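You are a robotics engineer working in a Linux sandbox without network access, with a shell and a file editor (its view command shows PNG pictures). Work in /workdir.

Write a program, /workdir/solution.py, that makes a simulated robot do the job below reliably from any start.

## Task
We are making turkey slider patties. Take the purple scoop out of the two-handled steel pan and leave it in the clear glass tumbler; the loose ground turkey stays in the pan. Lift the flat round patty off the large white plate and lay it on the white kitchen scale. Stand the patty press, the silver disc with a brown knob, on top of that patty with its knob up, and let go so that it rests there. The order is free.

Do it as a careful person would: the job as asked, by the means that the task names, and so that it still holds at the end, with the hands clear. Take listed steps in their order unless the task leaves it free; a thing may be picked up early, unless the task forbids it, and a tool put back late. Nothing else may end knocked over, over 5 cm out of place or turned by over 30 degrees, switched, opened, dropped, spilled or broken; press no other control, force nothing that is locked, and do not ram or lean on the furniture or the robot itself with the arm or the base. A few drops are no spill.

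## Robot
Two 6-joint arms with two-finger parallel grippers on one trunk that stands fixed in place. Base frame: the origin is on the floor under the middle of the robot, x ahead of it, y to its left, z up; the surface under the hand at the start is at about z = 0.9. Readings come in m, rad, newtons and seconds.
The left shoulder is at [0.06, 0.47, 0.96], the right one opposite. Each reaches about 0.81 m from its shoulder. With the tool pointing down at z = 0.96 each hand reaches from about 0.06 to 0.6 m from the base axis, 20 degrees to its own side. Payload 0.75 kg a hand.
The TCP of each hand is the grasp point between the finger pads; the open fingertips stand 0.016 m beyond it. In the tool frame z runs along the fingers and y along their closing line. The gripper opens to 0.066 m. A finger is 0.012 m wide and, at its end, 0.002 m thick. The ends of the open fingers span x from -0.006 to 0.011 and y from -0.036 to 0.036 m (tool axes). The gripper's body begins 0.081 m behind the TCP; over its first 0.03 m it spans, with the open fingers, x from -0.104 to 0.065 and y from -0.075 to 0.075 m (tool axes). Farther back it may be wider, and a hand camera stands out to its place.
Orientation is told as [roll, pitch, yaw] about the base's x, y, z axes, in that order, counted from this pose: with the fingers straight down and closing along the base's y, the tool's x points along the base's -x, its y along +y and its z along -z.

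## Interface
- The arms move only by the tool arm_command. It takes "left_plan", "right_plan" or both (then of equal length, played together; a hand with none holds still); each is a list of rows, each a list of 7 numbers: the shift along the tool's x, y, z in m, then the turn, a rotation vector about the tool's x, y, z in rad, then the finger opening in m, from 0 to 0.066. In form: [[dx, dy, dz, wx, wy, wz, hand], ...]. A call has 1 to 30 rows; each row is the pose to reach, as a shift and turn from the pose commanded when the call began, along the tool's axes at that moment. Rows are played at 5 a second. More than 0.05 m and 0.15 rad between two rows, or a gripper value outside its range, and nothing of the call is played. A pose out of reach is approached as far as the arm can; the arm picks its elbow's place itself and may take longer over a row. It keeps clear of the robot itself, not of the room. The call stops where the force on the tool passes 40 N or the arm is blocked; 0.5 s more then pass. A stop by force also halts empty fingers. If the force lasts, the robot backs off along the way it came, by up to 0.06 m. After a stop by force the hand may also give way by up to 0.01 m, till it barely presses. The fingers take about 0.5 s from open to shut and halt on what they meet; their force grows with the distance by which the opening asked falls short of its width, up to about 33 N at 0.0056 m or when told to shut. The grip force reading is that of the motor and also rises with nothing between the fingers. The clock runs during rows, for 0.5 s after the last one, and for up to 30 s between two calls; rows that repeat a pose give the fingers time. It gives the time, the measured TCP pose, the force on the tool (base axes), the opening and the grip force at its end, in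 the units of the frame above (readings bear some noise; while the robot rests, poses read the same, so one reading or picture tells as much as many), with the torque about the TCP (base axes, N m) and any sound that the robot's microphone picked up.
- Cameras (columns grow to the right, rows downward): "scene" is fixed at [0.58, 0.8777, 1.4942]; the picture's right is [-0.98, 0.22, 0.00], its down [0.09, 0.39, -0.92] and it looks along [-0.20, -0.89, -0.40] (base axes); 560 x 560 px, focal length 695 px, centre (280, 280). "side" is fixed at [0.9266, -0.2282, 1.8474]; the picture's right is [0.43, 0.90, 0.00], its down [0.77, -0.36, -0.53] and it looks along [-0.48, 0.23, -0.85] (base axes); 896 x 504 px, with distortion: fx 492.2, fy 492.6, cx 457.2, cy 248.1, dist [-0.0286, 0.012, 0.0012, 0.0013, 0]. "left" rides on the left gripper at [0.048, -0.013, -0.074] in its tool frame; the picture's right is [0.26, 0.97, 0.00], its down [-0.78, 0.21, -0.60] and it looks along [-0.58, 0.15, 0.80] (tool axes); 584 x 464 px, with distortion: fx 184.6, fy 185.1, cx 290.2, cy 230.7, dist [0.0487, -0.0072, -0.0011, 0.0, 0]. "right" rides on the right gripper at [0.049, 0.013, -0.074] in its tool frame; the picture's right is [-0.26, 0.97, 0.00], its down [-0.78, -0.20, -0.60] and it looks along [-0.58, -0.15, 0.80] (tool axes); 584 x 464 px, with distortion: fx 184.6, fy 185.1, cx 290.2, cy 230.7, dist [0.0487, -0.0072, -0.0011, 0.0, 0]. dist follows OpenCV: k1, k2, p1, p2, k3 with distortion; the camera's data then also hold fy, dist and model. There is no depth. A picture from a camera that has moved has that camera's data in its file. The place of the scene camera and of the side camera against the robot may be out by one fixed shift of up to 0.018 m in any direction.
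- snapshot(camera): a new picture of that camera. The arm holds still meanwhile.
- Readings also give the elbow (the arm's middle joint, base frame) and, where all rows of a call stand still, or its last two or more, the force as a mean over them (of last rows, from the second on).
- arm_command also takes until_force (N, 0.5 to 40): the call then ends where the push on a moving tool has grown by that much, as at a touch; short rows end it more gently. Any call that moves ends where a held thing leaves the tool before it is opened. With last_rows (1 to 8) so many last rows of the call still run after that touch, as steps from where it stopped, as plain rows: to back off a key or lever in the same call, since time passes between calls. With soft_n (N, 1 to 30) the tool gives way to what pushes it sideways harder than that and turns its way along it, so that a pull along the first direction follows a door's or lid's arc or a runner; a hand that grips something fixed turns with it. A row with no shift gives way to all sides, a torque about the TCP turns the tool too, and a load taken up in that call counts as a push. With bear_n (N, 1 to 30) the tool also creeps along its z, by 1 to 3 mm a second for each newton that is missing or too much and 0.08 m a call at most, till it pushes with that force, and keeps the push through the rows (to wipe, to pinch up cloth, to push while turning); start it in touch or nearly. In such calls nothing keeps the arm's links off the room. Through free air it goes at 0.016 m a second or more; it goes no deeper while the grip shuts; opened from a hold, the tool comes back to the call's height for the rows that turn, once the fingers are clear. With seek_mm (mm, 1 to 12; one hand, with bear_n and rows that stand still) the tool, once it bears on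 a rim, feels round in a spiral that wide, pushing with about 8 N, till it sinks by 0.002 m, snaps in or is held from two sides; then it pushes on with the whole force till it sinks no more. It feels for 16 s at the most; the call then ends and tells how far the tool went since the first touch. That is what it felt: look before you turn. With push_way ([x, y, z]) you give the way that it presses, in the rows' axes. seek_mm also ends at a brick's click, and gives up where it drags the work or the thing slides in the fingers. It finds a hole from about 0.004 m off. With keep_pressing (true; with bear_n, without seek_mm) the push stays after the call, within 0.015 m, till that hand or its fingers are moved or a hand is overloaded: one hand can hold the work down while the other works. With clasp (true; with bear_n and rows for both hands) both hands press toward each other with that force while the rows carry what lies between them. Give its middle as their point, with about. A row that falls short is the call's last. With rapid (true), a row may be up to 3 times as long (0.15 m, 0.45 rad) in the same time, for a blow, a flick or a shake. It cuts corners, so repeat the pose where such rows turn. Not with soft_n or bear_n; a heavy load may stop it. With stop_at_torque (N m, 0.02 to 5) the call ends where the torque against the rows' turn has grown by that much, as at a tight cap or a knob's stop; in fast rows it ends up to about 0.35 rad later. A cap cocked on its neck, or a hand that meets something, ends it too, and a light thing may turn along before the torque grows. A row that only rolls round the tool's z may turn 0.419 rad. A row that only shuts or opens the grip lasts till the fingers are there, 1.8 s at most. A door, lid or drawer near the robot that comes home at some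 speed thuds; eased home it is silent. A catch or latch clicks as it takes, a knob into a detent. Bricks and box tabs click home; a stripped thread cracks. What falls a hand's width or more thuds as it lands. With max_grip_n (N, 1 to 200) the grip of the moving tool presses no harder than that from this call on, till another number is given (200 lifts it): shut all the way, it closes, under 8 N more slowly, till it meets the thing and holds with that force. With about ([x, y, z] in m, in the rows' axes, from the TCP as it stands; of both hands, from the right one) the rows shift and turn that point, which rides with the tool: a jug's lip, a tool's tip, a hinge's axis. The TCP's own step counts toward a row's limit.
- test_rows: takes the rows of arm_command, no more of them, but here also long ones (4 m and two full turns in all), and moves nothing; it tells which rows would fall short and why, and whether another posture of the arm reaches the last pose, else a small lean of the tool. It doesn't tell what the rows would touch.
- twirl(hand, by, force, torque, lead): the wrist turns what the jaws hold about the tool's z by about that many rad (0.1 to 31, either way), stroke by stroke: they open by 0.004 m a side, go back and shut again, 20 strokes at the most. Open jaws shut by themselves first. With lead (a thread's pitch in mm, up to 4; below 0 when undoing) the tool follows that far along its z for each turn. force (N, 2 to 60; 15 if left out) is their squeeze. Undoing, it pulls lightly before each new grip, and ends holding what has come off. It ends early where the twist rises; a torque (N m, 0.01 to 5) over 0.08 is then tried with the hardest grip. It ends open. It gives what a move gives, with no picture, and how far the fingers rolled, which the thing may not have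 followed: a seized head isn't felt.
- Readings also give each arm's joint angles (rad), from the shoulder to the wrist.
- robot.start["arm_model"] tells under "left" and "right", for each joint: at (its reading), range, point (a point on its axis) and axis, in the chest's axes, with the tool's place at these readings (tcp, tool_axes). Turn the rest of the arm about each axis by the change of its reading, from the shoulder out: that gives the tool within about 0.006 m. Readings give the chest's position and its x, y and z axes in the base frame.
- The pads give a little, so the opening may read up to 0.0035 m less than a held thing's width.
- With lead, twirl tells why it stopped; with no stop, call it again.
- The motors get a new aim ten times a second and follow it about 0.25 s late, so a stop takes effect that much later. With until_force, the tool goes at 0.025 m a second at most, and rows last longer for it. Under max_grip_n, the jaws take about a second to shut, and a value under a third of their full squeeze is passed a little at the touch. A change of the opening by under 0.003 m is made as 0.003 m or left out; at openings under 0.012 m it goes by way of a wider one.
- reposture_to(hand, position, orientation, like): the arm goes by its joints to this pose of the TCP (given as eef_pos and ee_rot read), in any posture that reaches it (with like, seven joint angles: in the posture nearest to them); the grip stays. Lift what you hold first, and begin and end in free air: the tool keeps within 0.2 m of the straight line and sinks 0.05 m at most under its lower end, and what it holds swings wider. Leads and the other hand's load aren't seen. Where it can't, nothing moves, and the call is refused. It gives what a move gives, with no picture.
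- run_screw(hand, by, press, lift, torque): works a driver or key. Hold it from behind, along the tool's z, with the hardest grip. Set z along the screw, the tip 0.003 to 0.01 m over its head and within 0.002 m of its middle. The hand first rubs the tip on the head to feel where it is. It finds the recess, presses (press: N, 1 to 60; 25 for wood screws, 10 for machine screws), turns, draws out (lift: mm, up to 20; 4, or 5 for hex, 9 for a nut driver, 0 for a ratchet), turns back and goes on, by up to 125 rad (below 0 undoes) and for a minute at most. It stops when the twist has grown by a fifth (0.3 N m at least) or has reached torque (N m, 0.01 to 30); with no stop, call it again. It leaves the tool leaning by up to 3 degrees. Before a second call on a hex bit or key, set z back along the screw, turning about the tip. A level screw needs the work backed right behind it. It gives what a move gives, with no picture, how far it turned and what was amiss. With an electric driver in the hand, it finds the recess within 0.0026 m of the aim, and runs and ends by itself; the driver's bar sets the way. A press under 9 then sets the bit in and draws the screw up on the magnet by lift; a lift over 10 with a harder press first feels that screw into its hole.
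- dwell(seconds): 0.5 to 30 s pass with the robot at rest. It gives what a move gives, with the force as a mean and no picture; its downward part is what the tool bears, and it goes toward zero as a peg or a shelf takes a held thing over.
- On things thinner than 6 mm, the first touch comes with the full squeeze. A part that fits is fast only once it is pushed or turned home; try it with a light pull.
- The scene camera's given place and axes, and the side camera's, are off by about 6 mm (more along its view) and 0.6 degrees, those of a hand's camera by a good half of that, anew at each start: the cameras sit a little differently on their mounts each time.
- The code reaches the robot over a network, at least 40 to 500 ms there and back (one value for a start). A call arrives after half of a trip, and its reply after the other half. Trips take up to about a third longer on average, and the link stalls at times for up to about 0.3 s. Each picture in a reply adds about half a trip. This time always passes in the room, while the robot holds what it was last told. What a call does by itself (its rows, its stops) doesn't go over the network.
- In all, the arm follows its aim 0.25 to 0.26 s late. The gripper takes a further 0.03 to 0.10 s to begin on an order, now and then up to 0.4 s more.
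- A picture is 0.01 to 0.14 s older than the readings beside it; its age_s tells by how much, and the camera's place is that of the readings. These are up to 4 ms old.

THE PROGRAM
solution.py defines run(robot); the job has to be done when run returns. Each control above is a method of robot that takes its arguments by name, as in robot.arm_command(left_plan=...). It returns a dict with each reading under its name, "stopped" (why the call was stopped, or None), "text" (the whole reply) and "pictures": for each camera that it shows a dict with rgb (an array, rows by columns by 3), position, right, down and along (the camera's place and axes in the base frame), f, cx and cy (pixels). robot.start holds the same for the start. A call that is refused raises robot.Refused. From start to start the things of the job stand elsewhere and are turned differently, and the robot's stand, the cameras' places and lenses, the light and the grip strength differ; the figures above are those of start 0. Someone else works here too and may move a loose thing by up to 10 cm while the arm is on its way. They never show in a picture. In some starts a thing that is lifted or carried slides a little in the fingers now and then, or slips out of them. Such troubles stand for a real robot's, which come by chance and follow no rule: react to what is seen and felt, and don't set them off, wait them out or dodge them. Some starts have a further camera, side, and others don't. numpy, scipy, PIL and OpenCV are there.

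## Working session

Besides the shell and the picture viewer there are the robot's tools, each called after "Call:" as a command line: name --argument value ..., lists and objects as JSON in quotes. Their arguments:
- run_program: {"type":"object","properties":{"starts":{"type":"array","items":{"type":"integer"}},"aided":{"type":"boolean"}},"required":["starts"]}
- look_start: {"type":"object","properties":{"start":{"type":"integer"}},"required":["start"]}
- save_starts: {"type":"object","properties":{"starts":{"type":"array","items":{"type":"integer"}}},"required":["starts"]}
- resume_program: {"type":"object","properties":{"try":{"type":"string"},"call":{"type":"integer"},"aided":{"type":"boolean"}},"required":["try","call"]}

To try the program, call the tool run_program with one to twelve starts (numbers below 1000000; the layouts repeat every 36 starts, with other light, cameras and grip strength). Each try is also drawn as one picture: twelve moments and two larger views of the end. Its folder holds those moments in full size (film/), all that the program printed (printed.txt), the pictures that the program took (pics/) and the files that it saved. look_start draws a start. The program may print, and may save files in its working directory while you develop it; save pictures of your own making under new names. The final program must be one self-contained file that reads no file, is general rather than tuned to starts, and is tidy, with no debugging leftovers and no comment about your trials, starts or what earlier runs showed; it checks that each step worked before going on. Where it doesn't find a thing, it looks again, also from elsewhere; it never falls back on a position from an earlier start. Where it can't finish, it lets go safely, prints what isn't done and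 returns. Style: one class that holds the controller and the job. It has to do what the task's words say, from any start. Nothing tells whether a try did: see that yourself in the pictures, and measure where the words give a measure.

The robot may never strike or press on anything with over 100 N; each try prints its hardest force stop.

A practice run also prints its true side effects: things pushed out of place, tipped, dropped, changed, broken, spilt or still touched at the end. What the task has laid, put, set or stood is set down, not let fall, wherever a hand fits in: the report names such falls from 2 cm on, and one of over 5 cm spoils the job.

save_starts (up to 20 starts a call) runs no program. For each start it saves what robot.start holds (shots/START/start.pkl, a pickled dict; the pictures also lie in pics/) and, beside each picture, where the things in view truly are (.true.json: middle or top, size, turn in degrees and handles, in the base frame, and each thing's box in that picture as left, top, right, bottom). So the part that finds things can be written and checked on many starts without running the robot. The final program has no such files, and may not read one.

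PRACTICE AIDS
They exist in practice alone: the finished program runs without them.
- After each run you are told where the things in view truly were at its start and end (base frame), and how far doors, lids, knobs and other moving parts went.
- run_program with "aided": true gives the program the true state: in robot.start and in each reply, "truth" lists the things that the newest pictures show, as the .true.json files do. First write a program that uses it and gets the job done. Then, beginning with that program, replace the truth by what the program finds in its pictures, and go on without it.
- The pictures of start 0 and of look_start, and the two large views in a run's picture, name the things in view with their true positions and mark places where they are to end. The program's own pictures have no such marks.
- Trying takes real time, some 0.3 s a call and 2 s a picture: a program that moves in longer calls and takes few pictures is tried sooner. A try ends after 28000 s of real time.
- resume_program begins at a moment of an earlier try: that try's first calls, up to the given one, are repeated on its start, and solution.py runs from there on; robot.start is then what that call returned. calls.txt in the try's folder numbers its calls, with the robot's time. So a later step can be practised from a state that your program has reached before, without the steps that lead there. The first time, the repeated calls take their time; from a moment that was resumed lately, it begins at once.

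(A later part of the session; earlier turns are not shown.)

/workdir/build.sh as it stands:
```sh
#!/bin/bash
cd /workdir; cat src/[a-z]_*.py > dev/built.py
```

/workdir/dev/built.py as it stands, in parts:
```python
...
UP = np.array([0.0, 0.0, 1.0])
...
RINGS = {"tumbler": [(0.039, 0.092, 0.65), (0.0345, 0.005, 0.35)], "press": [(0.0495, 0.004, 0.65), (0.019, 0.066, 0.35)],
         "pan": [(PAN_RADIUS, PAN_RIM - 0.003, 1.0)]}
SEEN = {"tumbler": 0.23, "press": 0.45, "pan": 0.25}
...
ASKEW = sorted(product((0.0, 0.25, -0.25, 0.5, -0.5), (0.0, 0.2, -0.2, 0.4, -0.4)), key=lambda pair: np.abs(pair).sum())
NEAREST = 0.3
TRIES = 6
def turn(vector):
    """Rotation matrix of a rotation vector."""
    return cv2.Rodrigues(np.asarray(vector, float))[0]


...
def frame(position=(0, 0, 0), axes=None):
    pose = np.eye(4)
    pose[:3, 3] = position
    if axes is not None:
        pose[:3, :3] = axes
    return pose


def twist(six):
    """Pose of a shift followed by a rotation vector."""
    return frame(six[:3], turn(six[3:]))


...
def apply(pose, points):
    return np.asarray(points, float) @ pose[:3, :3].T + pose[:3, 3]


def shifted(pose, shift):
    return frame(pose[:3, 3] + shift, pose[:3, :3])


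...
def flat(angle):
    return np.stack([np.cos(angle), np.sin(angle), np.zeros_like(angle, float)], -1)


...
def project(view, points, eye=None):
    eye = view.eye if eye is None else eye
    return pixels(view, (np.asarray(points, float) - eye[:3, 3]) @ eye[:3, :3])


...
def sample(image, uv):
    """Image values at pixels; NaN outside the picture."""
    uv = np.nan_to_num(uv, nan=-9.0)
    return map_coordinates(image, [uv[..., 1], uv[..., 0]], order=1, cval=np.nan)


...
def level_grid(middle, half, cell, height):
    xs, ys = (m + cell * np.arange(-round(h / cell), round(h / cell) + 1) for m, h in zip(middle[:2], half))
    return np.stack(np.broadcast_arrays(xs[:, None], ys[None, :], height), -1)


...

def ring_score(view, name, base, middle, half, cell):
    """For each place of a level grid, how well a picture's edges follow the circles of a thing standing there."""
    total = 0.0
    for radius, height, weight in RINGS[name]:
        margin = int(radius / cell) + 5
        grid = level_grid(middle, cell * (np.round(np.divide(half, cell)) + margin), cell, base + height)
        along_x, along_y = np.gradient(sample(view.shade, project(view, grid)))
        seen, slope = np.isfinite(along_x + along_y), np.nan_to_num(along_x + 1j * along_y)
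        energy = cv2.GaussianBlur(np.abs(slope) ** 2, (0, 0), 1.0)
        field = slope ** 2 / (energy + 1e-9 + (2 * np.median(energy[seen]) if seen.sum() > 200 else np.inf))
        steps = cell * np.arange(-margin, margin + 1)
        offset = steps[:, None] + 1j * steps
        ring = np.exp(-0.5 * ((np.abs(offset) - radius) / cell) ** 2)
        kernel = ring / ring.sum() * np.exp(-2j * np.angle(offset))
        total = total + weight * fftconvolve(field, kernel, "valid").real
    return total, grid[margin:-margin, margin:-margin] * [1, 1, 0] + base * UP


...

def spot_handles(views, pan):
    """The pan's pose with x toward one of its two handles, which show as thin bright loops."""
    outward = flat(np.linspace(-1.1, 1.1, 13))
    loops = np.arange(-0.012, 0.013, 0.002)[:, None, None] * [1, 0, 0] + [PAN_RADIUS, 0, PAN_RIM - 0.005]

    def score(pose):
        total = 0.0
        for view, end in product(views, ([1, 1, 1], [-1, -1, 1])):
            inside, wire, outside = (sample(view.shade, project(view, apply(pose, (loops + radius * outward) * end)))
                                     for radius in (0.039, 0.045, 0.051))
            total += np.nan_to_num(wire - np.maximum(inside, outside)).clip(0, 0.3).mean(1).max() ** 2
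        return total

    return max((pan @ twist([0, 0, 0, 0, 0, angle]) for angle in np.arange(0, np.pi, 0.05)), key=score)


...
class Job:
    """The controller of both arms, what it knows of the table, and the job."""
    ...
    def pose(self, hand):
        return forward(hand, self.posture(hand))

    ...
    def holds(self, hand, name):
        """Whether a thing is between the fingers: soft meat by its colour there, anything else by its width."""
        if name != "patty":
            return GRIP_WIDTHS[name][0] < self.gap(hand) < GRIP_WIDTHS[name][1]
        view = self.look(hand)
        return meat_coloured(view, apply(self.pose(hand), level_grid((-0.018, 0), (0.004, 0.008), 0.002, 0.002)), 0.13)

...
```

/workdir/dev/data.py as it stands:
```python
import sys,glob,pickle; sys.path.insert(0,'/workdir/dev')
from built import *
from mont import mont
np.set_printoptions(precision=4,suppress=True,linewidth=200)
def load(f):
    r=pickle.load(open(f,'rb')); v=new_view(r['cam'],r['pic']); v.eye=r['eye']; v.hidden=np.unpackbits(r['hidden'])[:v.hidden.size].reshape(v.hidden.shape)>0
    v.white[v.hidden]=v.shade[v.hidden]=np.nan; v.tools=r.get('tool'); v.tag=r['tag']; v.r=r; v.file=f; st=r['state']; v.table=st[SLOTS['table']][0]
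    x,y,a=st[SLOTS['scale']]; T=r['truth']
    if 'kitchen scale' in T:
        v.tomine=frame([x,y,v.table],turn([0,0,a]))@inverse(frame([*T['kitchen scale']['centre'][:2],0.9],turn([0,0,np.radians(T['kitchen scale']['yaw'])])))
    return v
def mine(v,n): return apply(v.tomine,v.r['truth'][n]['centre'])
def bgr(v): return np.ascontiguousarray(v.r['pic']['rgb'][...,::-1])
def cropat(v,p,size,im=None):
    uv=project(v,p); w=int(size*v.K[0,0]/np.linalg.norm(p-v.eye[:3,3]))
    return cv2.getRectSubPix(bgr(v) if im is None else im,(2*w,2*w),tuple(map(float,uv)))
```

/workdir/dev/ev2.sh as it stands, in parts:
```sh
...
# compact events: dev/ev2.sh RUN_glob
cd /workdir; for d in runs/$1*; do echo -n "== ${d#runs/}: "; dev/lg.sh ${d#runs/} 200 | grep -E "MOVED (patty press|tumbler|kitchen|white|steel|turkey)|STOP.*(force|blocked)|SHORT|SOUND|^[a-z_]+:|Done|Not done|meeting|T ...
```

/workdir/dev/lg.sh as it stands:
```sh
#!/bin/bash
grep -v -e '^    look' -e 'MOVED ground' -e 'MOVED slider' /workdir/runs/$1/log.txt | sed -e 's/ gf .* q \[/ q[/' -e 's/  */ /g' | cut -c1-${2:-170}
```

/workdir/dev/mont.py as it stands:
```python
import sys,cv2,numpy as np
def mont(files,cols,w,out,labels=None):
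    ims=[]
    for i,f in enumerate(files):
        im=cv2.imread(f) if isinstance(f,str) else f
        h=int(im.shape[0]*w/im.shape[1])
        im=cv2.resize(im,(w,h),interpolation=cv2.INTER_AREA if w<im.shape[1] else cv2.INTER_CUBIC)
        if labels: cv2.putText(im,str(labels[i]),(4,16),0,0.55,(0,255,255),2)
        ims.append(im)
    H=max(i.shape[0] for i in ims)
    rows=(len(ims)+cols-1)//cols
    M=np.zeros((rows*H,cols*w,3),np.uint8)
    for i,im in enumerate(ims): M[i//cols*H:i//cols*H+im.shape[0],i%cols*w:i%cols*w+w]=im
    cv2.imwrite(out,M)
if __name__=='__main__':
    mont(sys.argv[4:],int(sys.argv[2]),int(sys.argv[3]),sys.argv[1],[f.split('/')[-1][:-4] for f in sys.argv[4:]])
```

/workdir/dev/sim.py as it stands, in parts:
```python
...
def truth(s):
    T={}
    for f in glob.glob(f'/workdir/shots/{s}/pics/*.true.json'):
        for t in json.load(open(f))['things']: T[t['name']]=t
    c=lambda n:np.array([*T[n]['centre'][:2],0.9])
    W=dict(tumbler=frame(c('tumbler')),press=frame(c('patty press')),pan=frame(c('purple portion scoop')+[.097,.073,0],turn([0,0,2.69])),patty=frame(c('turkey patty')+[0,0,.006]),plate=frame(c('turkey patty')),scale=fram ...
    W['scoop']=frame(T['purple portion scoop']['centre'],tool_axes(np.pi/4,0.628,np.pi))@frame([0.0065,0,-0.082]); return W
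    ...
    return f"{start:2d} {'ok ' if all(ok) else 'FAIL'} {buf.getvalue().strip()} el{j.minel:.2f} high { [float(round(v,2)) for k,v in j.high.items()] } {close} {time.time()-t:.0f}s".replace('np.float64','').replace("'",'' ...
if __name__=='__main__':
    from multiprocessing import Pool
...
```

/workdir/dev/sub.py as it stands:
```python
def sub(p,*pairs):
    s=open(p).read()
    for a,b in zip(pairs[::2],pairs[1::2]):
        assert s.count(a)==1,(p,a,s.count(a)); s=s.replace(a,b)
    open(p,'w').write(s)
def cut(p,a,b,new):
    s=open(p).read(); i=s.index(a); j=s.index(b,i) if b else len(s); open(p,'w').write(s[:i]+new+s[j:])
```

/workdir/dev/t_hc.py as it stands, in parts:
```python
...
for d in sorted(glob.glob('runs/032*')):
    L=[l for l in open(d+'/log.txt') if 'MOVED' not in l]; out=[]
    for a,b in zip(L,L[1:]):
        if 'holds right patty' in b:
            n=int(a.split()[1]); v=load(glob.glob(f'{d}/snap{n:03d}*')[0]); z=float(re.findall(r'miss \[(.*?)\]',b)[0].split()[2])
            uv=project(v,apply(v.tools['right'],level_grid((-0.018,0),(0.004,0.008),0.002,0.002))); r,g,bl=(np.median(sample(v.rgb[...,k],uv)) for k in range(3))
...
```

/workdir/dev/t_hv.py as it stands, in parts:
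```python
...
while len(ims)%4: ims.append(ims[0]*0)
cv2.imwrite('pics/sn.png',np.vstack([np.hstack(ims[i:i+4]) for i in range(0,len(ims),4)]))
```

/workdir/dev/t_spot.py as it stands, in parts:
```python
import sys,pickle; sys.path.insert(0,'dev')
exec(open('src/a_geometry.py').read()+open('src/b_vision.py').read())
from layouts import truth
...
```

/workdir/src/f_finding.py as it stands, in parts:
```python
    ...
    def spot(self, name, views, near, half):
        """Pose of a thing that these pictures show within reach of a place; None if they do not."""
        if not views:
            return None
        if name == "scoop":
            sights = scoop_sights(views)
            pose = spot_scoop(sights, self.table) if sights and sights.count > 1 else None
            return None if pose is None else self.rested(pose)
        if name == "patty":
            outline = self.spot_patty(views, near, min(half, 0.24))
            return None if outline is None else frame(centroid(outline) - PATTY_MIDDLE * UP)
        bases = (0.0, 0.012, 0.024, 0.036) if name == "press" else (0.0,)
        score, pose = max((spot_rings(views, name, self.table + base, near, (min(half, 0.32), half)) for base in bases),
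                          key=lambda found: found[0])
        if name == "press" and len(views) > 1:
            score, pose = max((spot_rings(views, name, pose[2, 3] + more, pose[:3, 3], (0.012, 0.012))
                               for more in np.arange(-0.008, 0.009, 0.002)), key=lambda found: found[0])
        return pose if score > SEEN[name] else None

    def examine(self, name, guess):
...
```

```bash
cd /workdir; cat > dev/sn2.py <<'E'
from data import *
what=sys.argv[1]; size=float(sys.argv[2]); ims=[]
for a in sys.argv[3:]:
    d,ns=a.split(':')
    for n in ns.split(','):
        v=load(glob.glob(f'runs/{d}/snap{int(n):03d}_*.pkl')[0])
        im=cropat(v,mine(v,{'press':'patty press','tumbler':'tumbler','scoop':'purple portion scoop','patty':'turkey patty'}[what]),size)
        im=cv2.resize(im,(320,320),interpolation=cv2.INTER_CUBIC); cv2.putText(im,f'{d[9:]}:{n} {v.name}',(4,16),0,0.55,(0,200,0),1); ims.append(im)
while len(ims)%4: ims.append(ims[0]*0)
cv2.imwrite('pics/sn.png',np.vstack([np.hstack(ims[i:i+4]) for i in range(0,len(ims),4)]))
E
PYTHONPATH=$PYTHONPATH:dev python3 dev/sn2.py press 0.12 032_start89:83,84,85,82 032_start92:39,40,41 032_start93:38 ; PYTHONPATH=$PYTHONPATH:dev python3 - <<'E'
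from data import *
for d,n in(('032_start89',85),('032_start92',41),('032_start93',40)):
    v=load(glob.glob(f'runs/{d}/snap{int(n):03d}_*.pkl')[0]); print(v.r['truth']['patty press'],v.r['truth']['turkey patty'])
E
```

```text
{'name': 'patty press', 'centre': [0.372, -0.079, 0.969], 'size': [0.098, 0.098, 0.075], 'yaw': 144.0, 'tilt': 17, 'foot_top_z': [0.912, 1.025]} {'name': 'turkey patty', 'centre': [0.378, -0.06, 0.926], 'corners': [[0.418, -0.056, 0.922], [0.405, -0.03, 0.925], [0.335, -0.063, 0.928], [0.354, -0.095, 0.919]], 'top_z': 0.936}
{'name': 'patty press', 'centre': [0.333, 0.015, 0.949], 'size': [0.098, 0.098, 0.075], 'yaw': 69.0, 'tilt': 16, 'foot_top_z': [0.896, 1.002]} {'name': 'turkey patty', 'centre': [0.37, -0.109, 0.927], 'corners': [[0.404, -0.119, 0.922], [0.405, -0.089, 0.924], [0.33, -0.104, 0.927], [0.341, -0.129, 0.929]], 'top_z': 0.939}
{'name': 'patty press', 'centre': [0.366, 0.025, 0.967], 'size': [0.098, 0.098, 0.075], 'yaw': 86.0, 'tilt': 15, 'foot_top_z': [0.915, 1.018]} {'name': 'turkey patty', 'centre': [0.369, -0.014, 0.927], 'corners': [[0.406, -0.017, 0.923], [0.4, 0.012, 0.923], [0.329, -0.017, 0.927], [0.345, -0.04, 0.928]], 'top_z': 0.937}
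```

View /workdir/pics/sn.png

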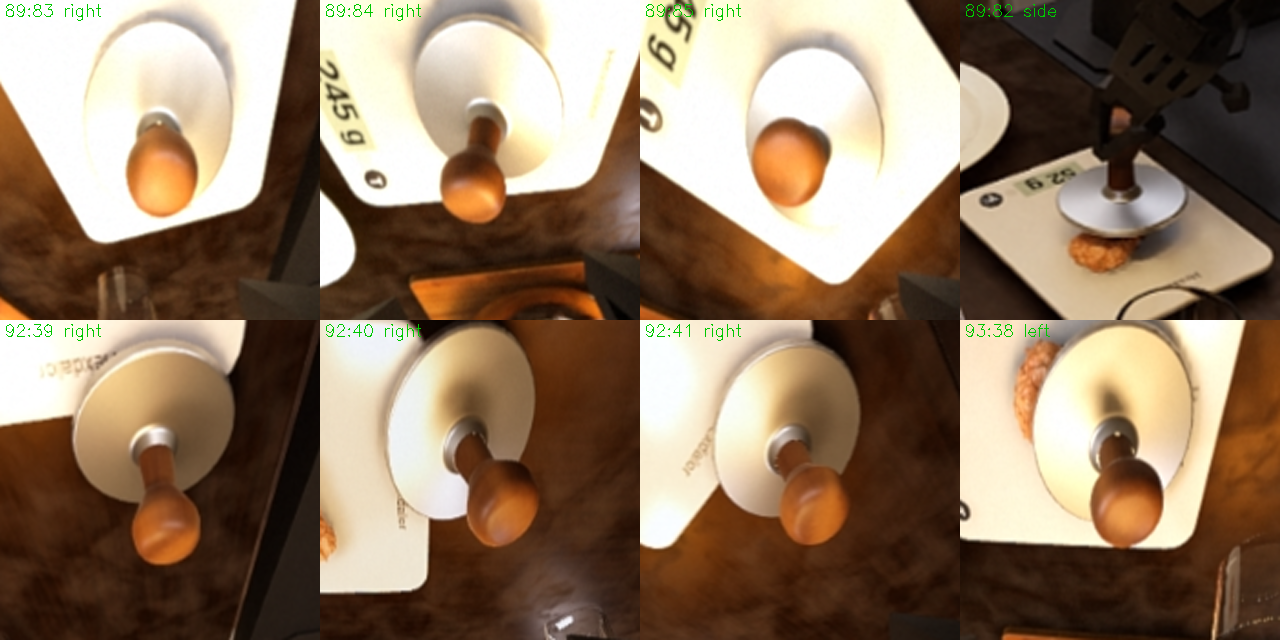

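```bash
cd /workdir; cat > dev/t_pp.py <<'E'
from data import *
import re
for d in sorted(sum((glob.glob(f'runs/{r}*') for r in sys.argv[1:]),[])):
    fs=sorted(glob.glob(d+'/snap*')); r=pickle.load(open(fs[-1],'rb')); T=r['truth']
    if 'patty press' not in T: continue
    p,q=T['patty press'],T['turkey patty']; c=np.array(q['corners'])[:,:2]
    w=min(np.ptp(c@flat(a)[:2]) for a in np.arange(0,3.14,0.1))
    L=open(d+'/log.txt').read(); m=re.findall(r'spot patty n=1.*miss \[(.*?)\]',L); g=re.findall(r'set_down goal \[(.*?)\]\n(?:.*MOVED.*\n|.*STOP.*\n|.*holds.*\n)*\s+grip +(.) t=\S+ \[(.*?)\]',L)
    g=[(h,np.array(b.split(),float)-np.array(a.split(),float)) for a,h,b in g if 0.98<float(a.split()[2])<1.0]
    off=1e3*np.subtract(p['centre'],q['centre'])[:2]
    if np.linalg.norm(off)<30: print(d[5:],'off',off.round(),'tilt',p['tilt'],'z',p['centre'][2],'w',round(w*1e3),'seen',' '.join(m[-1].split()[:2]),'put',g and (g[0][0],(g[0][1]*1e3).round(1).tolist()))
E
PYTHONPATH=$PYTHONPATH:dev python3 dev/t_pp.py 030 031 032 | sed 's/  */ /g'
```

```text
030_start41 off [-1. 1.] tilt 0 z 0.974 w 47 seen -0.4 1. put ('l', [0.1, -0.7, 0.8])
030_start42 off [ 1. -1.] tilt 1 z 0.972 w 32 seen -0.5 -0.7 put ('l', [0.4, -0.5, -0.7])
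030_start44 off [ 2. -4.] tilt 3 z 0.971 w 36 seen -0.5 -2.3 put ('l', [2.1, -0.6, -1.8])
030_start50 off [-2. -3.] tilt 1 z 0.972 w 32 seen -0.7 -0.8 put ('l', [0.4, -0.6, -2.0])
030_start52 off [1. 1.] tilt 0 z 0.972 w 32 seen -1.4 -1.2 put ('l', [0.2, 0.1, -4.5])
030_start56 off [-2. -7.] tilt 3 z 0.972 w 35 seen -0.6 -0. put ('r', [0.2, -1.2, 1.1])
030_start63 off [-1. 9.] tilt 2 z 0.972 w 33 seen -1. 1. put ('r', [-0.2, 1.4, 1.7])
030_start65 off [1. 1.] tilt 1 z 0.972 w 33 seen -1.2 -1.1 put ('l', [0.8, 0.2, -1.2])
031_start72 off [3. 0.] tilt 5 z 0.971 w 38 seen -0.1 0.1 put ('r', [0.0, 0.6, 0.7])
031_start73 off [-2. -5.] tilt 4 z 0.972 w 36 seen -1.4 -1.7 put ('l', [1.0, -0.9, 1.5])
031_start74 off [-1. -1.] tilt 2 z 0.973 w 35 seen -1. 0.1 put ('l', [0.0, -1.3, -1.3])
031_start75 off [-4. 3.] tilt 2 z 0.971 w 40 seen -0.2 0.5 put ('l', [0.6, -0.9, -1.2])
031_start76 off [-2. 0.] tilt 1 z 0.973 w 29 seen -2.9 -0.9 put ('r', [0.3, 1.2, 1.9])
031_start77 off [ 1. -1.] tilt 1 z 0.972 w 36 seen -0.7 -0.9 put ('l', [3.5, 0.1, -0.8])
031_start78 off [-3. 1.] tilt 1 z 0.972 w 42 seen -1. -0.1 put ('l', [-1.0, 0.5, -3.1])
031_start79 off [-1. -3.] tilt 1 z 0.972 w 35 seen -0.7 0.1 put ('l', [0.8, -1.7, 0.2])
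031_start80 off [-8. -2.] tilt 2 z 0.973 w 30 seen -0.2 0.3 put ('l', [0.4, -0.2, -2.6])
031_start81 off [-4. -3.] tilt 1 z 0.972 w 39 seen -0.5 0.5 put ('l', [-1.3, -2.0, -0.8])
031_start82 off [-5. -5.] tilt 4 z 0.972 w 35 seen -0.7 -0.6 put ('r', [-1.1, 0.2, 3.2])
031_start83 off [-4. -1.] tilt 2 z 0.972 w 44 seen -2.8 -3.1 put ('l', [1.1, -0.7, -0.1])
032_start84 off [ 0. 12.] tilt 2 z 0.97 w 32 seen -2.9 -1.9 put ('r', [1.1, -0.4, 1.4])
032_start85 off [-1. 0.] tilt 1 z 0.975 w 31 seen 0. 1.1 put ('r', [-0.1, 0.2, -0.9])
032_start87 off [-2. 0.] tilt 1 z 0.973 w 42 seen -1. -0.6 put ('l', [0.6, -0.1, -0.8])
032_start88 off [ 0. -1.] tilt 2 z 0.973 w 31 seen -0.4 -0.7 put ('l', [-1.4, 0.2, -0.1])
032_start89 off [ -6. -19.] tilt 17 z 0.969 w 37 seen -3.3 -3.3 put ('l', [-2.0, -1.7, -0.9])
032_start90 off [0. 0.] tilt 2 z 0.974 w 37 seen -0.3 -0.3 put ('r', [-0.1, 0.9, 1.8])
032_start91 off [2. 3.] tilt 0 z 0.993 w 30 seen -2.2 -0.6 put []
032_start94 off [ 5. -3.] tilt 7 z 0.972 w 41 seen 1.5 -0.6 put ('r', [0.3, -0.4, 0.4])
```

```bash
cd /workdir; for r in 032_start84 030_start63 030_start56 031_start80 031_start82; do echo "== $r"; grep -v "MOVED ground\|MOVED slider\|look" runs/$r/log.txt | grep -B5 -A5 "set_down goal.*0.99" | tail -11 | sed -e 's/ gf .*F /F/' -e 's/ q \[.*//' -e 's/ tools.*//' -e 's/  */ /g' | grep -v "MARK\|STEP\|->.False$" | cut -c1-130; PYTHONPATH=$PYTHONPATH:dev python3 - <<E
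from data import *
last=None
for f in sorted(glob.glob('runs/$r/snap*stand_press*')+glob.glob('runs/$r/snap*move_scoop*')[:9]):
    T=pickle.load(open(f,'rb'))['truth']; s=(T['patty press']['centre'],T['patty press']['tilt'],T['turkey patty']['centre'])
    if s!=last and s[0][2]>0.96: print('   ',f.split('snap')[1][:6],*s)
    last=s
E
done
```

```text
== 032_start84
 holds right press True 0.0375 [0.3129 0.048 0.9378] z[-0.01 -0. 1. ] miss [0.6 0. 0.8] 
 glide r t=242.9 [0.3148 0.0484 0.9893] err [ 1.4 -0.6 -2.5] [-0.4 -0.2 -0.1] gap 0.0375F[-7.3, -13.8, -10.9]
 travel r t=246.0 [ 0.3691 -0.1084 1.0106] err [ 0.1 0.5 -9. ] [-1. 0.5 0. ] gap 0.0397F[14.2, 18.4, 2.9]
 holds right press True 0.0397 [ 0.3677 -0.1101 0.9885] z[0.01 0.02 1. ] miss [ 0. -2.9 13.5] 
 glide r t=247.4 [ 0.3694 -0.1084 1.0081] err [0.3 0.5 1.5] [-0. 0. 0.] gap 0.0397F[13.1, 17.0, 4.3]
 set_down goal [ 0.3691 -0.1089 0.9946]
 MOVED patty press [0.369, -0.106, 0.969] -> [0.37, -0.101, 0.971] 4 call 144
 grip r t=250.3 [ 0.3702 -0.1093 0.996 ] gap 0.0657F[1.3, 1.5, 6.8]
 glide r t=252.1 [ 0.3623 -0.1218 1.0463] err [ 1.6 -0.8 2.6] [ 0.6 -0.2 -0.3] gap 0.0657F[-1.1, -0.1, -11.1]
    043_ri [0.367, -0.109, 0.976] 10 [0.37, -0.11, 0.926]
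    046_ri [0.37, -0.099, 0.97] 2 [0.37, -0.111, 0.925]
== 030_start63
 holds right press True 0.0399 [0.41 0.1482 0.942 ] z[0. 0. 1.] miss [-1.7 -3. 2.1]
 glide r t=197.4 [0.4083 0.1486 0.9725] err [ -0.5 1.8 -22.4] [-1.5 1. 0.4] gap 0.0399F[-0.6, -1.6, -11.1]
 travel r t=204.7 [ 0.4256 -0.1604 1.0232] err [-0.4 -0.5 0.1] [-0.2 -0.3 0.4] gap 0.0399F[1.2, 0.2, 5.1]
 holds right press True 0.0399 [ 0.4265 -0.1592 1.0007] z[-0. 0. 1.] miss [-0.3 -4.6 4.6]
 glide r t=208.2 [ 0.4261 -0.161 1.0101] err [ 0. -1.3 -0.1] [-0.4 -0.2 0. ] gap 0.0399F[2.5, -1.7, 5.2]
 set_down goal [ 0.4261 -0.1597 0.9983]
 grip r t=211.8 [ 0.4259 -0.1583 1. ] gap 0.0659F[1.6, -0.2, 6.1]
 glide r t=214.0 [ 0.4047 -0.1975 1.0311] err [-1. 0.7 8.7] [ 0.5 -1.4 0.5] gap 0.0659F[13.7, 8.6, -3.0]
    030_ri [0.42, -0.157, 0.995] 0 [0.421, -0.162, 0.927]
    031_sc [0.42, -0.157, 0.994] 0 [0.421, -0.162, 0.927]
    033_ri [0.42, -0.153, 0.972] 2 [0.421, -0.162, 0.926]
== 030_start56
 holds right press True 0.0362 [0.2998 0.1205 0.9348] z[0. 0. 1.] miss [-1.8 7.4 1.8]
 glide r t=166.3 [0.2995 0.1203 0.973 ] err [ -0.8 0.3 -15.1] [-1.1 0.4 -0.2] gap 0.0362F[-2.8, -6.5, -10.5]
 travel r t=170.1 [ 0.3731 -0.1124 1.0108] err [-1.4 -1. -4.7] [-0.8 0.5 0.2] gap 0.0362F[14.0, 14.8, 1.3]
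 holds right press True 0.0362 [ 0.3725 -0.1143 0.9883] z[0.01 0.02 1. ] miss [0.7 4.6 0.4]
 glide r t=171.9 [ 0.3748 -0.1112 1.0013] err [ 0.4 0.1 -1.4] [-0.1 0. 0. ] gap 0.0362F[2.8, 3.3, 5.9]
 set_down goal [ 0.3744 -0.1114 0.9906]
 grip r t=174.8 [ 0.3746 -0.1126 0.9917] gap 0.0659F[-0.5, -2.2, 3.5]
 glide r t=176.8 [ 0.3555 -0.1337 1.0376] err [-0.3 0. 4.7] [ 0.3 -0.2 -0.2] gap 0.0659F[11.8, 11.7, 1.9]
    029_ri [0.367, -0.118, 0.993] 1 [0.37, -0.112, 0.927]
    032_ri [0.368, -0.119, 0.972] 3 [0.37, -0.112, 0.926]
== 031_start80
 holds left press True 0.0389 [0.3081 0.3022 0.9403] z[-0. 0. 1.] miss [-0. 0.9 0.7] 
 glide l t=221.2 [0.3079 0.3015 0.99 ] err [-1.2 0.4 -4.6] [0.5 0.5 0.3] gap 0.0389F[0.3, -0.9, -12.7]
 travel l t=225.7 [ 0.3724 -0.0124 1.0139] err [-2.9 -0.4 -9.8] [ 0.6 0.4 -0.2] gap 0.0385F[-14.4, 22.0, -10.6]
 holds left press True 0.0385 [ 0.3715 -0.0107 0.9901] z[ 0.01 -0.01 1. ] miss [3. 0.8 2.2] 
 glide l t=227.5 [ 0.3746 -0.0133 1.0035] err [-1.1 -0.7 -7.5] [ 0.2 0.2 -0.4] gap 0.0385F[8.5, -13.4, 6.6]
 set_down goal [ 0.3757 -0.0126 0.999 ]
 MOVED patty press [0.368, -0.014, 0.972] -> [0.364, -0.015, 0.973] 2 call 127
 grip l t=230.2 [ 0.3761 -0.0128 0.9964] gap 0.0659F[7.7, -14.1, 5.6]
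 glide l t=232.0 [0.3676 0.0015 1.0333] err [ 2.1 -1.8 -9.2] [1.1 0.7 0.1] gap 0.0659F[-3.2, 2.6, -10.3]
    039_le [0.364, -0.013, 0.986] 2 [0.371, -0.013, 0.928]
    041_si [0.364, -0.014, 0.986] 2 [0.371, -0.013, 0.928]
    042_ri [0.364, -0.015, 0.973] 2 [0.372, -0.013, 0.926]
== 031_start82
 holds right press True 0.0374 [0.3965 0.0387 0.9394] z[-0. -0. 1.] miss [1.4 2.1 2. ] 
 glide r t=211.1 [0.3946 0.0385 0.9797] err [ -1.8 -0.5 -12.8] [-1. 0.6 -0. ] gap 0.0374F[-3.0, -5.0, -9.4]
 travel r t=214.5 [ 0.3765 -0.1097 1.0156] err [ 0.7 -0.6 -4.7] [-0.4 0.3 0.1] gap 0.0374F[3.2, 3.6, 4.6]
 holds right press True 0.0374 [ 0.3764 -0.1116 0.993 ] z[0.01 0.01 1. ] miss [1.8 2.7 2.7] 
 glide r t=216.1 [ 0.3744 -0.1086 1.008 ] err [-1.3 0.5 0.6] [0. 0.1 0.1] gap 0.0374F[3.1, 1.9, 4.6]
 set_down goal [ 0.3757 -0.1091 0.9954]
 grip r t=219.9 [ 0.3746 -0.1089 0.9986] gap 0.066F[1.5, 3.1, 2.3]
 glide r t=221.7 [ 0.3603 -0.1269 1.0436] err [1.4 0.4 1.1] [-0.2 -0.1 -0.1] gap 0.066F[1.1, 2.5, -8.7]
    038_ri [0.369, -0.113, 0.991] 1 [0.371, -0.109, 0.927]
    041_ri [0.366, -0.113, 0.972] 3 [0.371, -0.109, 0.926]
    064_si [0.366, -0.114, 0.972] 4 [0.371, -0.109, 0.926]
```

```bash
cd /workdir; cp -r src src_bak_032; cat > /tmp/e.py <<'E'
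import sys; sys.path.insert(0,'dev')
from sub import *
cut('src/b_vision.py','def ring_score(','def spot_handles','''def ring_score(view, name, plane, half, cell):
    """For each place of a grid in a plane, how well a picture's edges follow the circles of a thing standing there."""
    total = 0.0
    for radius, height, weight in RINGS[name]:
        margin = int(radius / cell) + 5
        grid = level_grid((0, 0), cell * (np.round(np.divide(half, cell)) + margin), cell, height)
        along_x, along_y = np.gradient(sample(view.shade, project(view, apply(plane, grid))))
        seen, slope = np.isfinite(along_x + along_y), np.nan_to_num(along_x + 1j * along_y)
        energy = cv2.GaussianBlur(np.abs(slope) ** 2, (0, 0), 1.0)
        field = slope ** 2 / (energy + 1e-9 + (2 * np.median(energy[seen]) if seen.sum() > 200 else np.inf))
        steps = cell * np.arange(-margin, margin + 1)
        offset = steps[:, None] + 1j * steps
        ring = np.exp(-0.5 * ((np.abs(offset) - radius) / cell) ** 2)
        kernel = ring / ring.sum() * np.exp(-2j * np.angle(offset))
        total = total + weight * fftconvolve(field, kernel, "valid").real
    return total


def spot_rings(views, name, guess, half=(0.012, 0.012)):
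    """Where a round thing stands in the plane of a guess, by the three pictures that show it best: score and pose."""
    cells = (0.004, 0.002) if name == "pan" else (0.002, 0.001)
    for cell, reach in zip(cells, (half, (0.012, 0.012))):
        score = np.sort([ring_score(view, name, guess, reach, cell) for view in views], 0)[-3:].mean(0)
        guess = guess @ frame(level_grid((0, 0), reach, cell, 0.0)[np.unravel_index(score.argmax(), score.shape)])
    return score.max(), guess


def lean_of(pose):
    return np.arccos(min(pose[2, 2], 1.0))


def fit_press(views, guesses):
    """The press's place, height and lean by small steps from the best of some guesses; a lean has to show clearly."""
    def merit(fit):
        return fit[0] - LEAN_COST * lean_of(fit[1])

    best = max((spot_rings(views, "press", guess) for guess in guesses), key=merit)
    for size in (1, 1, 0.5, 0.5, 0.25):
        for step in np.diag([0, 0, 0.004, 0.1, 0.1, 0])[2:5] * size:
            best = max(best, *(spot_rings(views, "press", best[1] @ twist(way * step)) for way in (-1, 1)), key=merit)
    return best


''')
sub('src/a_geometry.py','NEAREST = 0.3','LEAN_COST = 0.3\nNEAREST = 0.3')
E
python3 /tmp/e.py; ./build.sh; cat > dev/t_fp.py <<'E'
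from data import *
import built,time,re
from multiprocessing import Pool
def groups(d):
    L=[l for l in open(d+'/log.txt') if 'MOVED' not in l and 'glide' not in l and 'STOP' not in l and 'travel' not in l]; out=[]
    for i,l in enumerate(L):
        if l.startswith('   spot press n=3') or ('holds' in l and 'press True' in l and 'look' in L[i-1] and 'look' in L[i-2]):
            ns=[int(x.split()[1]) for x in L[i-3:i] if 'look' in x]; out.append(('hand' if 'holds' in l else 'spot',ns))
    return out
def err(v,p):
    return (apply(p,[0,0,0.0375])-mine(v,'patty press'))*1e3
def one(d):
    R=[]; seen=set()
    for kind,ns in groups(d):
        V=[load(glob.glob(f'{d}/snap{n:03d}*')[0]) for n in ns]; v=V[-1]; T=v.r['truth']['patty press']; key=(kind,tuple(np.round(T['centre'],2)))
        if key in seen or kind!=sys.argv[1] or np.linalg.norm(np.subtract(V[0].r['truth']['patty press']['centre'],T['centre']))>0.003: continue
        seen.add(key); t=time.process_time()
        if kind=='hand':
            h,l=next(iter(v.r['held'].items())); g=v.tools[h]@l.pose; s0=0
            if len(sys.argv)>3 and sys.argv[3]=='noside': V=[x for x in V if x.name!='side']
            if len(sys.argv)>3 and sys.argv[3]=='own': V=V[:1]
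            s,p=fit_press(V,[shifted(g,-z*UP) for z in (0,0.006,0.012)])
        else:
            c=mine(v,'patty press')+[.02,-.02,0]
            s0,g=max((spot_rings(V,'press',frame([*c[:2],v.table+b]),(.12,.12)) for b in (0,.012,.024,.036)),key=lambda f:f[0])
            s,p=fit_press(V,[g])
        R.append((d[5:],kind,ns[0],s0,err(v,g),s,err(v,p),np.degrees(lean_of(p)),T['tilt'],time.process_time()-t))
    return R
if __name__=='__main__':
    with Pool(2) as P: R=sum(P.map(one,sorted(glob.glob('runs/'+sys.argv[2]))),[])
    for r in R:
        if np.abs(r[6][:2]).max()>3.5 or abs(r[7]-r[8])>4 or r[5]<0.5 or r[8]>7: print(*r[:3],f'{r[3]:.2f}',r[4].round(),f'{r[5]:.2f}',r[6].round(),f'lean {r[7]:.0f}/{r[8]}')
    A=np.array([[*r[4],*r[6],r[7]-r[8],r[5],r[9]] for r in R if r[8]<8]); print(len(A),'mean',A.mean(0).round(2),'\nstd',A.std(0).round(2))
E
export OMP_NUM_THREADS=1 OPENBLAS_NUM_THREADS=1 PYTHONPATH=$PYTHONPATH:dev; python3 dev/t_fp.py spot '03[012]*'; python3 dev/t_fp.py hand '03[012]*'
```

```text
032_start89 spot 64 0.42 [ 0.  2. -0.] 0.47 [-0.  2.  1.] lean 1/0
032_start89 spot 83 0.30 [ -2.  11. -19.] 0.34 [ -4.  10. -18.] lean 4/17
032_start92 spot 34 0.67 [0. 4. 0.] 0.72 [0. 4. 2.] lean 0/0
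032_start92 spot 39 0.27 [0. 8. 1.] 0.54 [0. 4. 2.] lean 13/16
032_start93 spot 38 0.30 [-3.  9.  7.] 0.60 [0. 1. 2.] lean 14/15
70 mean [0.4  0.57 0.46 0.57 0.67 1.5  0.21 0.72 0.83] 
std [0.66 0.95 1.2  0.62 0.78 1.   1.24 0.1  0.05]
030_start41 hand 139 0.00 [ 1. -1.  1.] 0.43 [-0. -0.  2.] lean 1/1
030_start42 hand 30 0.00 [-2. -0. -1.] 0.47 [ 1. -1.  4.] lean 0/0
030_start44 hand 30 0.00 [2. 1. 3.] 0.39 [-0. -1.  2.] lean 1/1
030_start50 hand 30 0.00 [1. 1. 0.] 0.43 [1. 1. 4.] lean 1/1
030_start52 hand 30 0.00 [-2. -2.  1.] 0.39 [1. 0. 4.] lean 1/1
030_start56 hand 29 0.00 [1. 5. 0.] 0.39 [1. 2. 0.] lean 1/1
030_start63 hand 30 0.00 [-0. -5.  5.] 0.42 [0. 1. 3.] lean 0/0
030_start65 hand 41 0.00 [-1. -1.  1.] 0.43 [ 1. -0.  3.] lean 1/1
031_start72 hand 29 0.00 [ 3.  3. 12.] 0.40 [ 1. -1. -0.] lean 10/9
031_start73 hand 37 0.00 [1. 0. 0.] 0.42 [-0. -0.  1.] lean 0/1
031_start74 hand 120 0.00 [ 1. -0. -1.] 0.43 [1. 0. 1.] lean 0/0
031_start75 hand 38 0.00 [ 0. -1.  3.] 0.41 [ 0. -1.  3.] lean 3/3
031_start76 hand 47 0.00 [-1.  0.  3.] 0.42 [0. 1. 2.] lean 1/0
031_start77 hand 45 0.00 [ 1. -1.  3.] 0.38 [-1. -0.  3.] lean 0/1
031_start78 hand 30 0.00 [ 1. -0.  1.] 0.43 [-0. -1.  3.] lean 1/0
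031_start79 hand 29 0.00 [0. 0. 3.] 0.40 [ 1. -2.  1.] lean 1/0
031_start80 hand 39 0.00 [3. 1. 2.] 0.47 [0. 1. 4.] lean 3/2
031_start81 hand 48 0.00 [2. 0. 2.] 0.37 [-2.  3.  1.] lean 1/1
031_start82 hand 38 0.00 [2. 3. 3.] 0.38 [-0.  2. -0.] lean 1/1
031_start83 hand 30 0.00 [ 2. -4.  2.] 0.37 [-2. -1.  2.] lean 2/0
032_start84 hand 43 0.00 [ 0. -3. 14.] 0.43 [1. 0. 2.] lean 10/10
032_start85 hand 130 0.00 [ 1.  2. -2.] 0.42 [-0.  0.  0.] lean 0/1
032_start87 hand 46 0.00 [ 0. -1.  2.] 0.41 [0. 1. 4.] lean 1/0
032_start88 hand 53 0.00 [-0. -1. -0.] 0.42 [ 1. -1.  1.] lean 1/0
032_start89 hand 80 0.00 [2. 0. 2.] 0.40 [-3.  2.  2.] lean 2/2
032_start90 hand 61 0.00 [-0.  2.  3.] 0.40 [3. 2. 3.] lean 1/1
032_start91 hand 39 0.00 [-3. -2.  1.] 0.44 [ 0. -0.  4.] lean 2/0
032_start94 hand 182 0.00 [ 1. -1.  0.] 0.37 [1. 0. 2.] lean 0/1
26 mean [ 0.44 -0.26  1.32  0.13  0.24  2.16  0.2   0.41  0.68] 
std [1.46 1.82 1.45 1.04 1.15 1.31 0.73 0.03 0.04]
```

```bash
cd /workdir; cat > /tmp/e.py <<'E'
import sys; sys.path.insert(0,'dev')
from sub import *
cut('src/f_finding.py','        bases = (0.0, 0.012','        return pose if score > SEEN[name] else None','''        bases = (0.0, 0.012, 0.024, 0.036) if name == "press" else (0.0,)
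        stands = [frame([*near[:2], self.table + base]) for base in bases]
        score, pose = max((spot_rings(views, name, stand, (min(half, 0.32), half)) for stand in stands), key=lambda fit: fit[0])
        if name == "press":
            leaning = [frame([*pose[:2, 3], stand[2, 3]], turn(0.25 * flat(angle)))
                       for stand, angle in product(stands[1:], np.arange(8) * np.pi / 4)]
            score, pose = fit_press(views, [pose, *leaning])
''')
sub('src/b_vision.py','best = max((spot_rings(views, "press", guess) for guess in guesses), key=merit)','best = max((spot_rings(views, "press", guess, (0.026, 0.026)) for guess in guesses), key=merit)')
E
python3 /tmp/e.py; ./build.sh; cat > dev/t_fp2.py <<'E'
from t_fp import *
def sp(V,near,tab):
    j=SimpleNamespace(table=tab); built.SEEN['press']=-1; k=[]; f=built.fit_press
    built.fit_press=lambda *a:(k.append(f(*a)),k[-1])[1]
    p=Job.spot(j,'press',V,near,0.12); built.fit_press=f; return k[0]
def two(d):
    R=[]; seen=set(); L=[l for l in open(d+'/log.txt') if 'MOVED' not in l]
    for i,l in enumerate(L):
        if l.startswith('   spot press n=3') or l.startswith('   spot tumbler n=5'):
            ns=[int(x.split()[1]) for x in L[i-(3 if 'press' in l else 5):i] if 'look' in x][:3]
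            V=[load(glob.glob(f'{d}/snap{n:03d}*')[0]) for n in ns]; v=V[-1]; T=v.r['truth']['patty press']; key=('press' in l,tuple(np.round(T['centre'],2)))
            if key in seen or len(V)<3: continue
            seen.add(key); c=mine(v,'patty press'); t=time.process_time()
            if 'press' in l:
                s,p=sp(V,c+[.02,-.02,0],v.table); R.append((d[5:],'P',ns[0],s,err(v,p),np.degrees(lean_of(p)),T['tilt'],time.process_time()-t))
            else:
                for near in (mine(v,'tumbler'),mine(v,'white patty plate')):
                  if np.abs(near-c)[:2].max()>0.18: R.append((d[5:],'F',ns[0],sp(V,near,v.table)[0]))
    return R
if __name__=='__main__':
    with Pool(2) as P: R=sum(P.map(two,sorted(glob.glob('runs/'+sys.argv[1]))),[])
    print('false',np.sort([r[3] for r in R if r[1]=='F'])[-8:].round(2)); R=[r for r in R if r[1]=='P']
    for r in R:
        if np.abs(r[4][:2]).max()>3.5 or abs(r[5]-r[6])>3 or r[3]<0.55 or r[6]>6: print(*r[:3],f'{r[3]:.2f}',r[4].round(),f'lean {r[5]:.0f}/{r[6]} {r[7]:.1f}s')
    print(len(R))
E
export OMP_NUM_THREADS=1 OPENBLAS_NUM_THREADS=1 PYTHONPATH=$PYTHONPATH:dev; python3 dev/t_fp2.py '03[012]*'
```

```text
false [0.21 0.21 0.21 0.21 0.21 0.22 0.23 0.24]
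030_start41 P 70 0.50 [0. 0. 2.] lean 0/0 1.4s
030_start65 P 25 0.43 [0. 2. 3.] lean 0/0 1.4s
031_start81 P 24 0.43 [1. 1. 1.] lean 0/0 1.4s
032_start88 P 46 0.54 [ 0.  1. -0.] lean 0/0 1.4s
032_start89 P 64 0.47 [-0.  2.  1.] lean 1/0 1.4s
032_start89 P 83 0.66 [ 2. -0. -0.] lean 18/17 1.4s
032_start92 P 34 0.72 [0. 4. 2.] lean 0/0 1.5s
032_start92 P 39 0.56 [-0.  2.  2.] lean 17/16 1.5s
032_start93 P 38 0.62 [ 0. -1.  0.] lean 16/15 1.5s
032_start94 P 185 0.65 [ 1. -0.  2.] lean 8/7 1.4s
73
```

```bash
cd /workdir; dev/lg.sh 032_start90 170 | awk '/DROP scoop/{p=1} p' | awk '/out of reach/{exit} 1' | grep -v "MARK\|STEP\|-> None$\|spot" | sed -e 's/ tools.*//' | tail -32; dev/lg.sh 032_start90 170 | grep -B7 "press is not in" | head -9
```

```text
 DROP scoop [ 0.6273 -0.1471 1.1096] z[ 0.43 0.41 -0.8 ] miss [2.7 1.9 2.4]
 holds right scoop False 0.0 [ 0.6278 -0.1488 1.1138] z[ 0.44 0.4 -0.8 ] miss [ 70.7 50.8 197.6] 
 picked right at [-0.0005 -0.0006 0.0172] y [ 0.01 1. -0. ] z [ 0.77 -0. 0.64] 0s
move_scoop: the scoop is not in the right hand
 holds right scoop False 0.0 [ 0.6278 -0.1488 1.1138] z[ 0.44 0.4 -0.8 ] miss [ 70.7 50.8 197.6] 
 grip r t=483.6 [ 0.6003 -0.1734 1.1683] gap 0.0659 q[0.4 0.25 1.52 1.86 0.42 1.27]
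 truth scoop {'centre': [0.55, -0.208, 0.915], 'yaw': -160.0, 'tilt': 1}
 grip r t=549.5 [ 0.5606 -0.2196 1.0635] gap 0.05 q[ 0.46 0.38 1.13 -0.04 1.18 0.05]
 travel r t=551.4 [ 0.5994 -0.2024 0.9737] err [ 0.1 -0.3 -1.6] [ 0.1 -0. 0.2] gap 0.05 q[ 0.36 0.76 0.75 0.28 1.43 -0.17]
 glide r t=553.8 [ 0.5999 -0.1911 0.9511] err [-1.1 2.1 -1.8] [-0.1 0.3 0. ] gap 0.05 q[ 0.38 0.8 0.75 0.28 1.4 -0.16]
 glide r t=555.6 [ 0.6044 -0.1865 0.9435] err [ 2.1 -1.3 8.8] [ 0.1 -0.5 -0.2] gap 0.0496 q[ 0.38 0.83 0.73 0.27 1.38 -0.16]
 glide r t=557.1 [ 0.6004 -0.1922 0.9478] err [-0.6 1. -5.2] [-0.2 0.5 0. ] gap 0.05 q[ 0.38 0.81 0.75 0.28 1.4 -0.17]
 glide r t=558.7 [ 0.6046 -0.1869 0.9433] err [ 2.3 -1.7 8.6] [ 0.6 -0.8 -0.3] gap 0.0496 q[ 0.38 0.82 0.75 0.28 1.37 -0.16]
 glide r t=560.2 [ 0.6007 -0.1949 0.9507] err [-0.3 -1.7 -2.2] [-0.6 0.2 -0.1] gap 0.05 q[ 0.37 0.8 0.75 0.27 1.4 -0.17]
 glide r t=562.1 [ 0.605 -0.1872 0.9432] err [ 2.6 -2. 8.5] [ 0.3 -0.9 -0.3] gap 0.0496 q[ 0.38 0.82 0.74 0.28 1.37 -0.16]
 grip r t=563.7 [ 0.6053 -0.185 0.9402] gap 0.0252 q[ 0.38 0.83 0.74 0.28 1.36 -0.16]
 holds right scoop True 0.0252 [ 0.5566 -0.2 0.9219] z[-0.93 -0.36 0. ] miss [-7.7 5.6 4.7] 
 glide r t=565.2 [ 0.5999 -0.1817 0.9397] err [ -2.3 3.5 -10. ] [-0.3 1.1 0.1] gap 0.0244 q[ 0.39 0.85 0.69 0.28 1.42 -0.14]
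 holds right scoop True 0.0244 [ 0.55 -0.1982 0.9407] z[-0.92 -0.38 0.01] miss [-10.3 7.4 6.5] 
 picked right at [ 0.0086 -0.0022 0.0333] y [0.19 0.95 0.24] z [-0.93 0.26 -0.26] 2s
 STOP stopped in row 30 (right hand): the held thing left the tool; the commanded pose is now th [array([-0.38, -0.46, 1.53, 0.07, 1.86, -0.03]), array([ 0.97, 0.57, 0.78
 holds right scoop False 0.0 [0.5218 0.036 1.3268] z[-0.05 0.69 -0.72] miss [-165.3 110.4 373.6] 
 travel r t=577.2 [ 0.5079 -0.0062 1.3577] err [ -8.1 -129.2 230.7] [ 15.1 -6.5 -11.6] gap 0.0 q[ 0.97 0.57 0.78 -2.29 0.73 2.57]
move_scoop: the scoop is not in the right hand
 holds right scoop False 0.0 [0.5218 0.036 1.3268] z[-0.05 0.69 -0.72] miss [-165.3 110.4 373.6] 
 grip r t=579.0 [ 0.5077 -0.0055 1.3574] gap 0.0659 q[ 0.97 0.57 0.78 -2.28 0.73 2.56]
 MOVED white patty plate [0.448, -0.378, 0.912] -> [0.447, -0.382, 0.912] 0 call 280
 truth scoop {'centre': [0.681, -0.084, 0.952], 'yaw': 132.0, 'tilt': 164}
 glide l t=324.3 [0.3804 0.1587 0.9644] err [0.7 0.7 0. ] [0.3 0.1 0.1] gap 0.0659 q[ 0.92 0.03 2.03 -0.62 0.57 1.07]
 grip l t=326.0 [0.3825 0.158 0.9657] gap 0.0385 q[ 0.91 0.03 2.03 -0.63 0.56 1.08]
 holds left press True 0.0385 [0.3815 0.1572 0.942 ] z[-0.01 0.01 1. ] miss [-0.2 -1.6 2.8] 
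 glide l t=328.3 [0.3788 0.1594 0.9834] err [ -0.9 1.5 -11. ] [1.6 0.8 0.1] gap 0.0385 q[ 0.92 0.01 1.98 -0.54 0.65 0.98]
 STOP stopped in row 7 (left hand): the held thing left the tool; the commanded pose is now the [array([ 1.01, 0.2 , 1.61, -0.29, 0.71, 0.56])]
 holds left press False 0.0 [0.3755 0.0467 0.9917] z[ 0.01 -0.02 1. ] miss [-33.8 -48.3 52.6] 
 travel l t=332.4 [0.3768 0.0466 1.0155] err [ 3.9 147.3 -7.9] [ 1. 0.2 22.7] gap 0.0 q[ 1.01 0.2 1.61 -0.29 0.71 0.56]
stand_press: the press is not in the left hand
```

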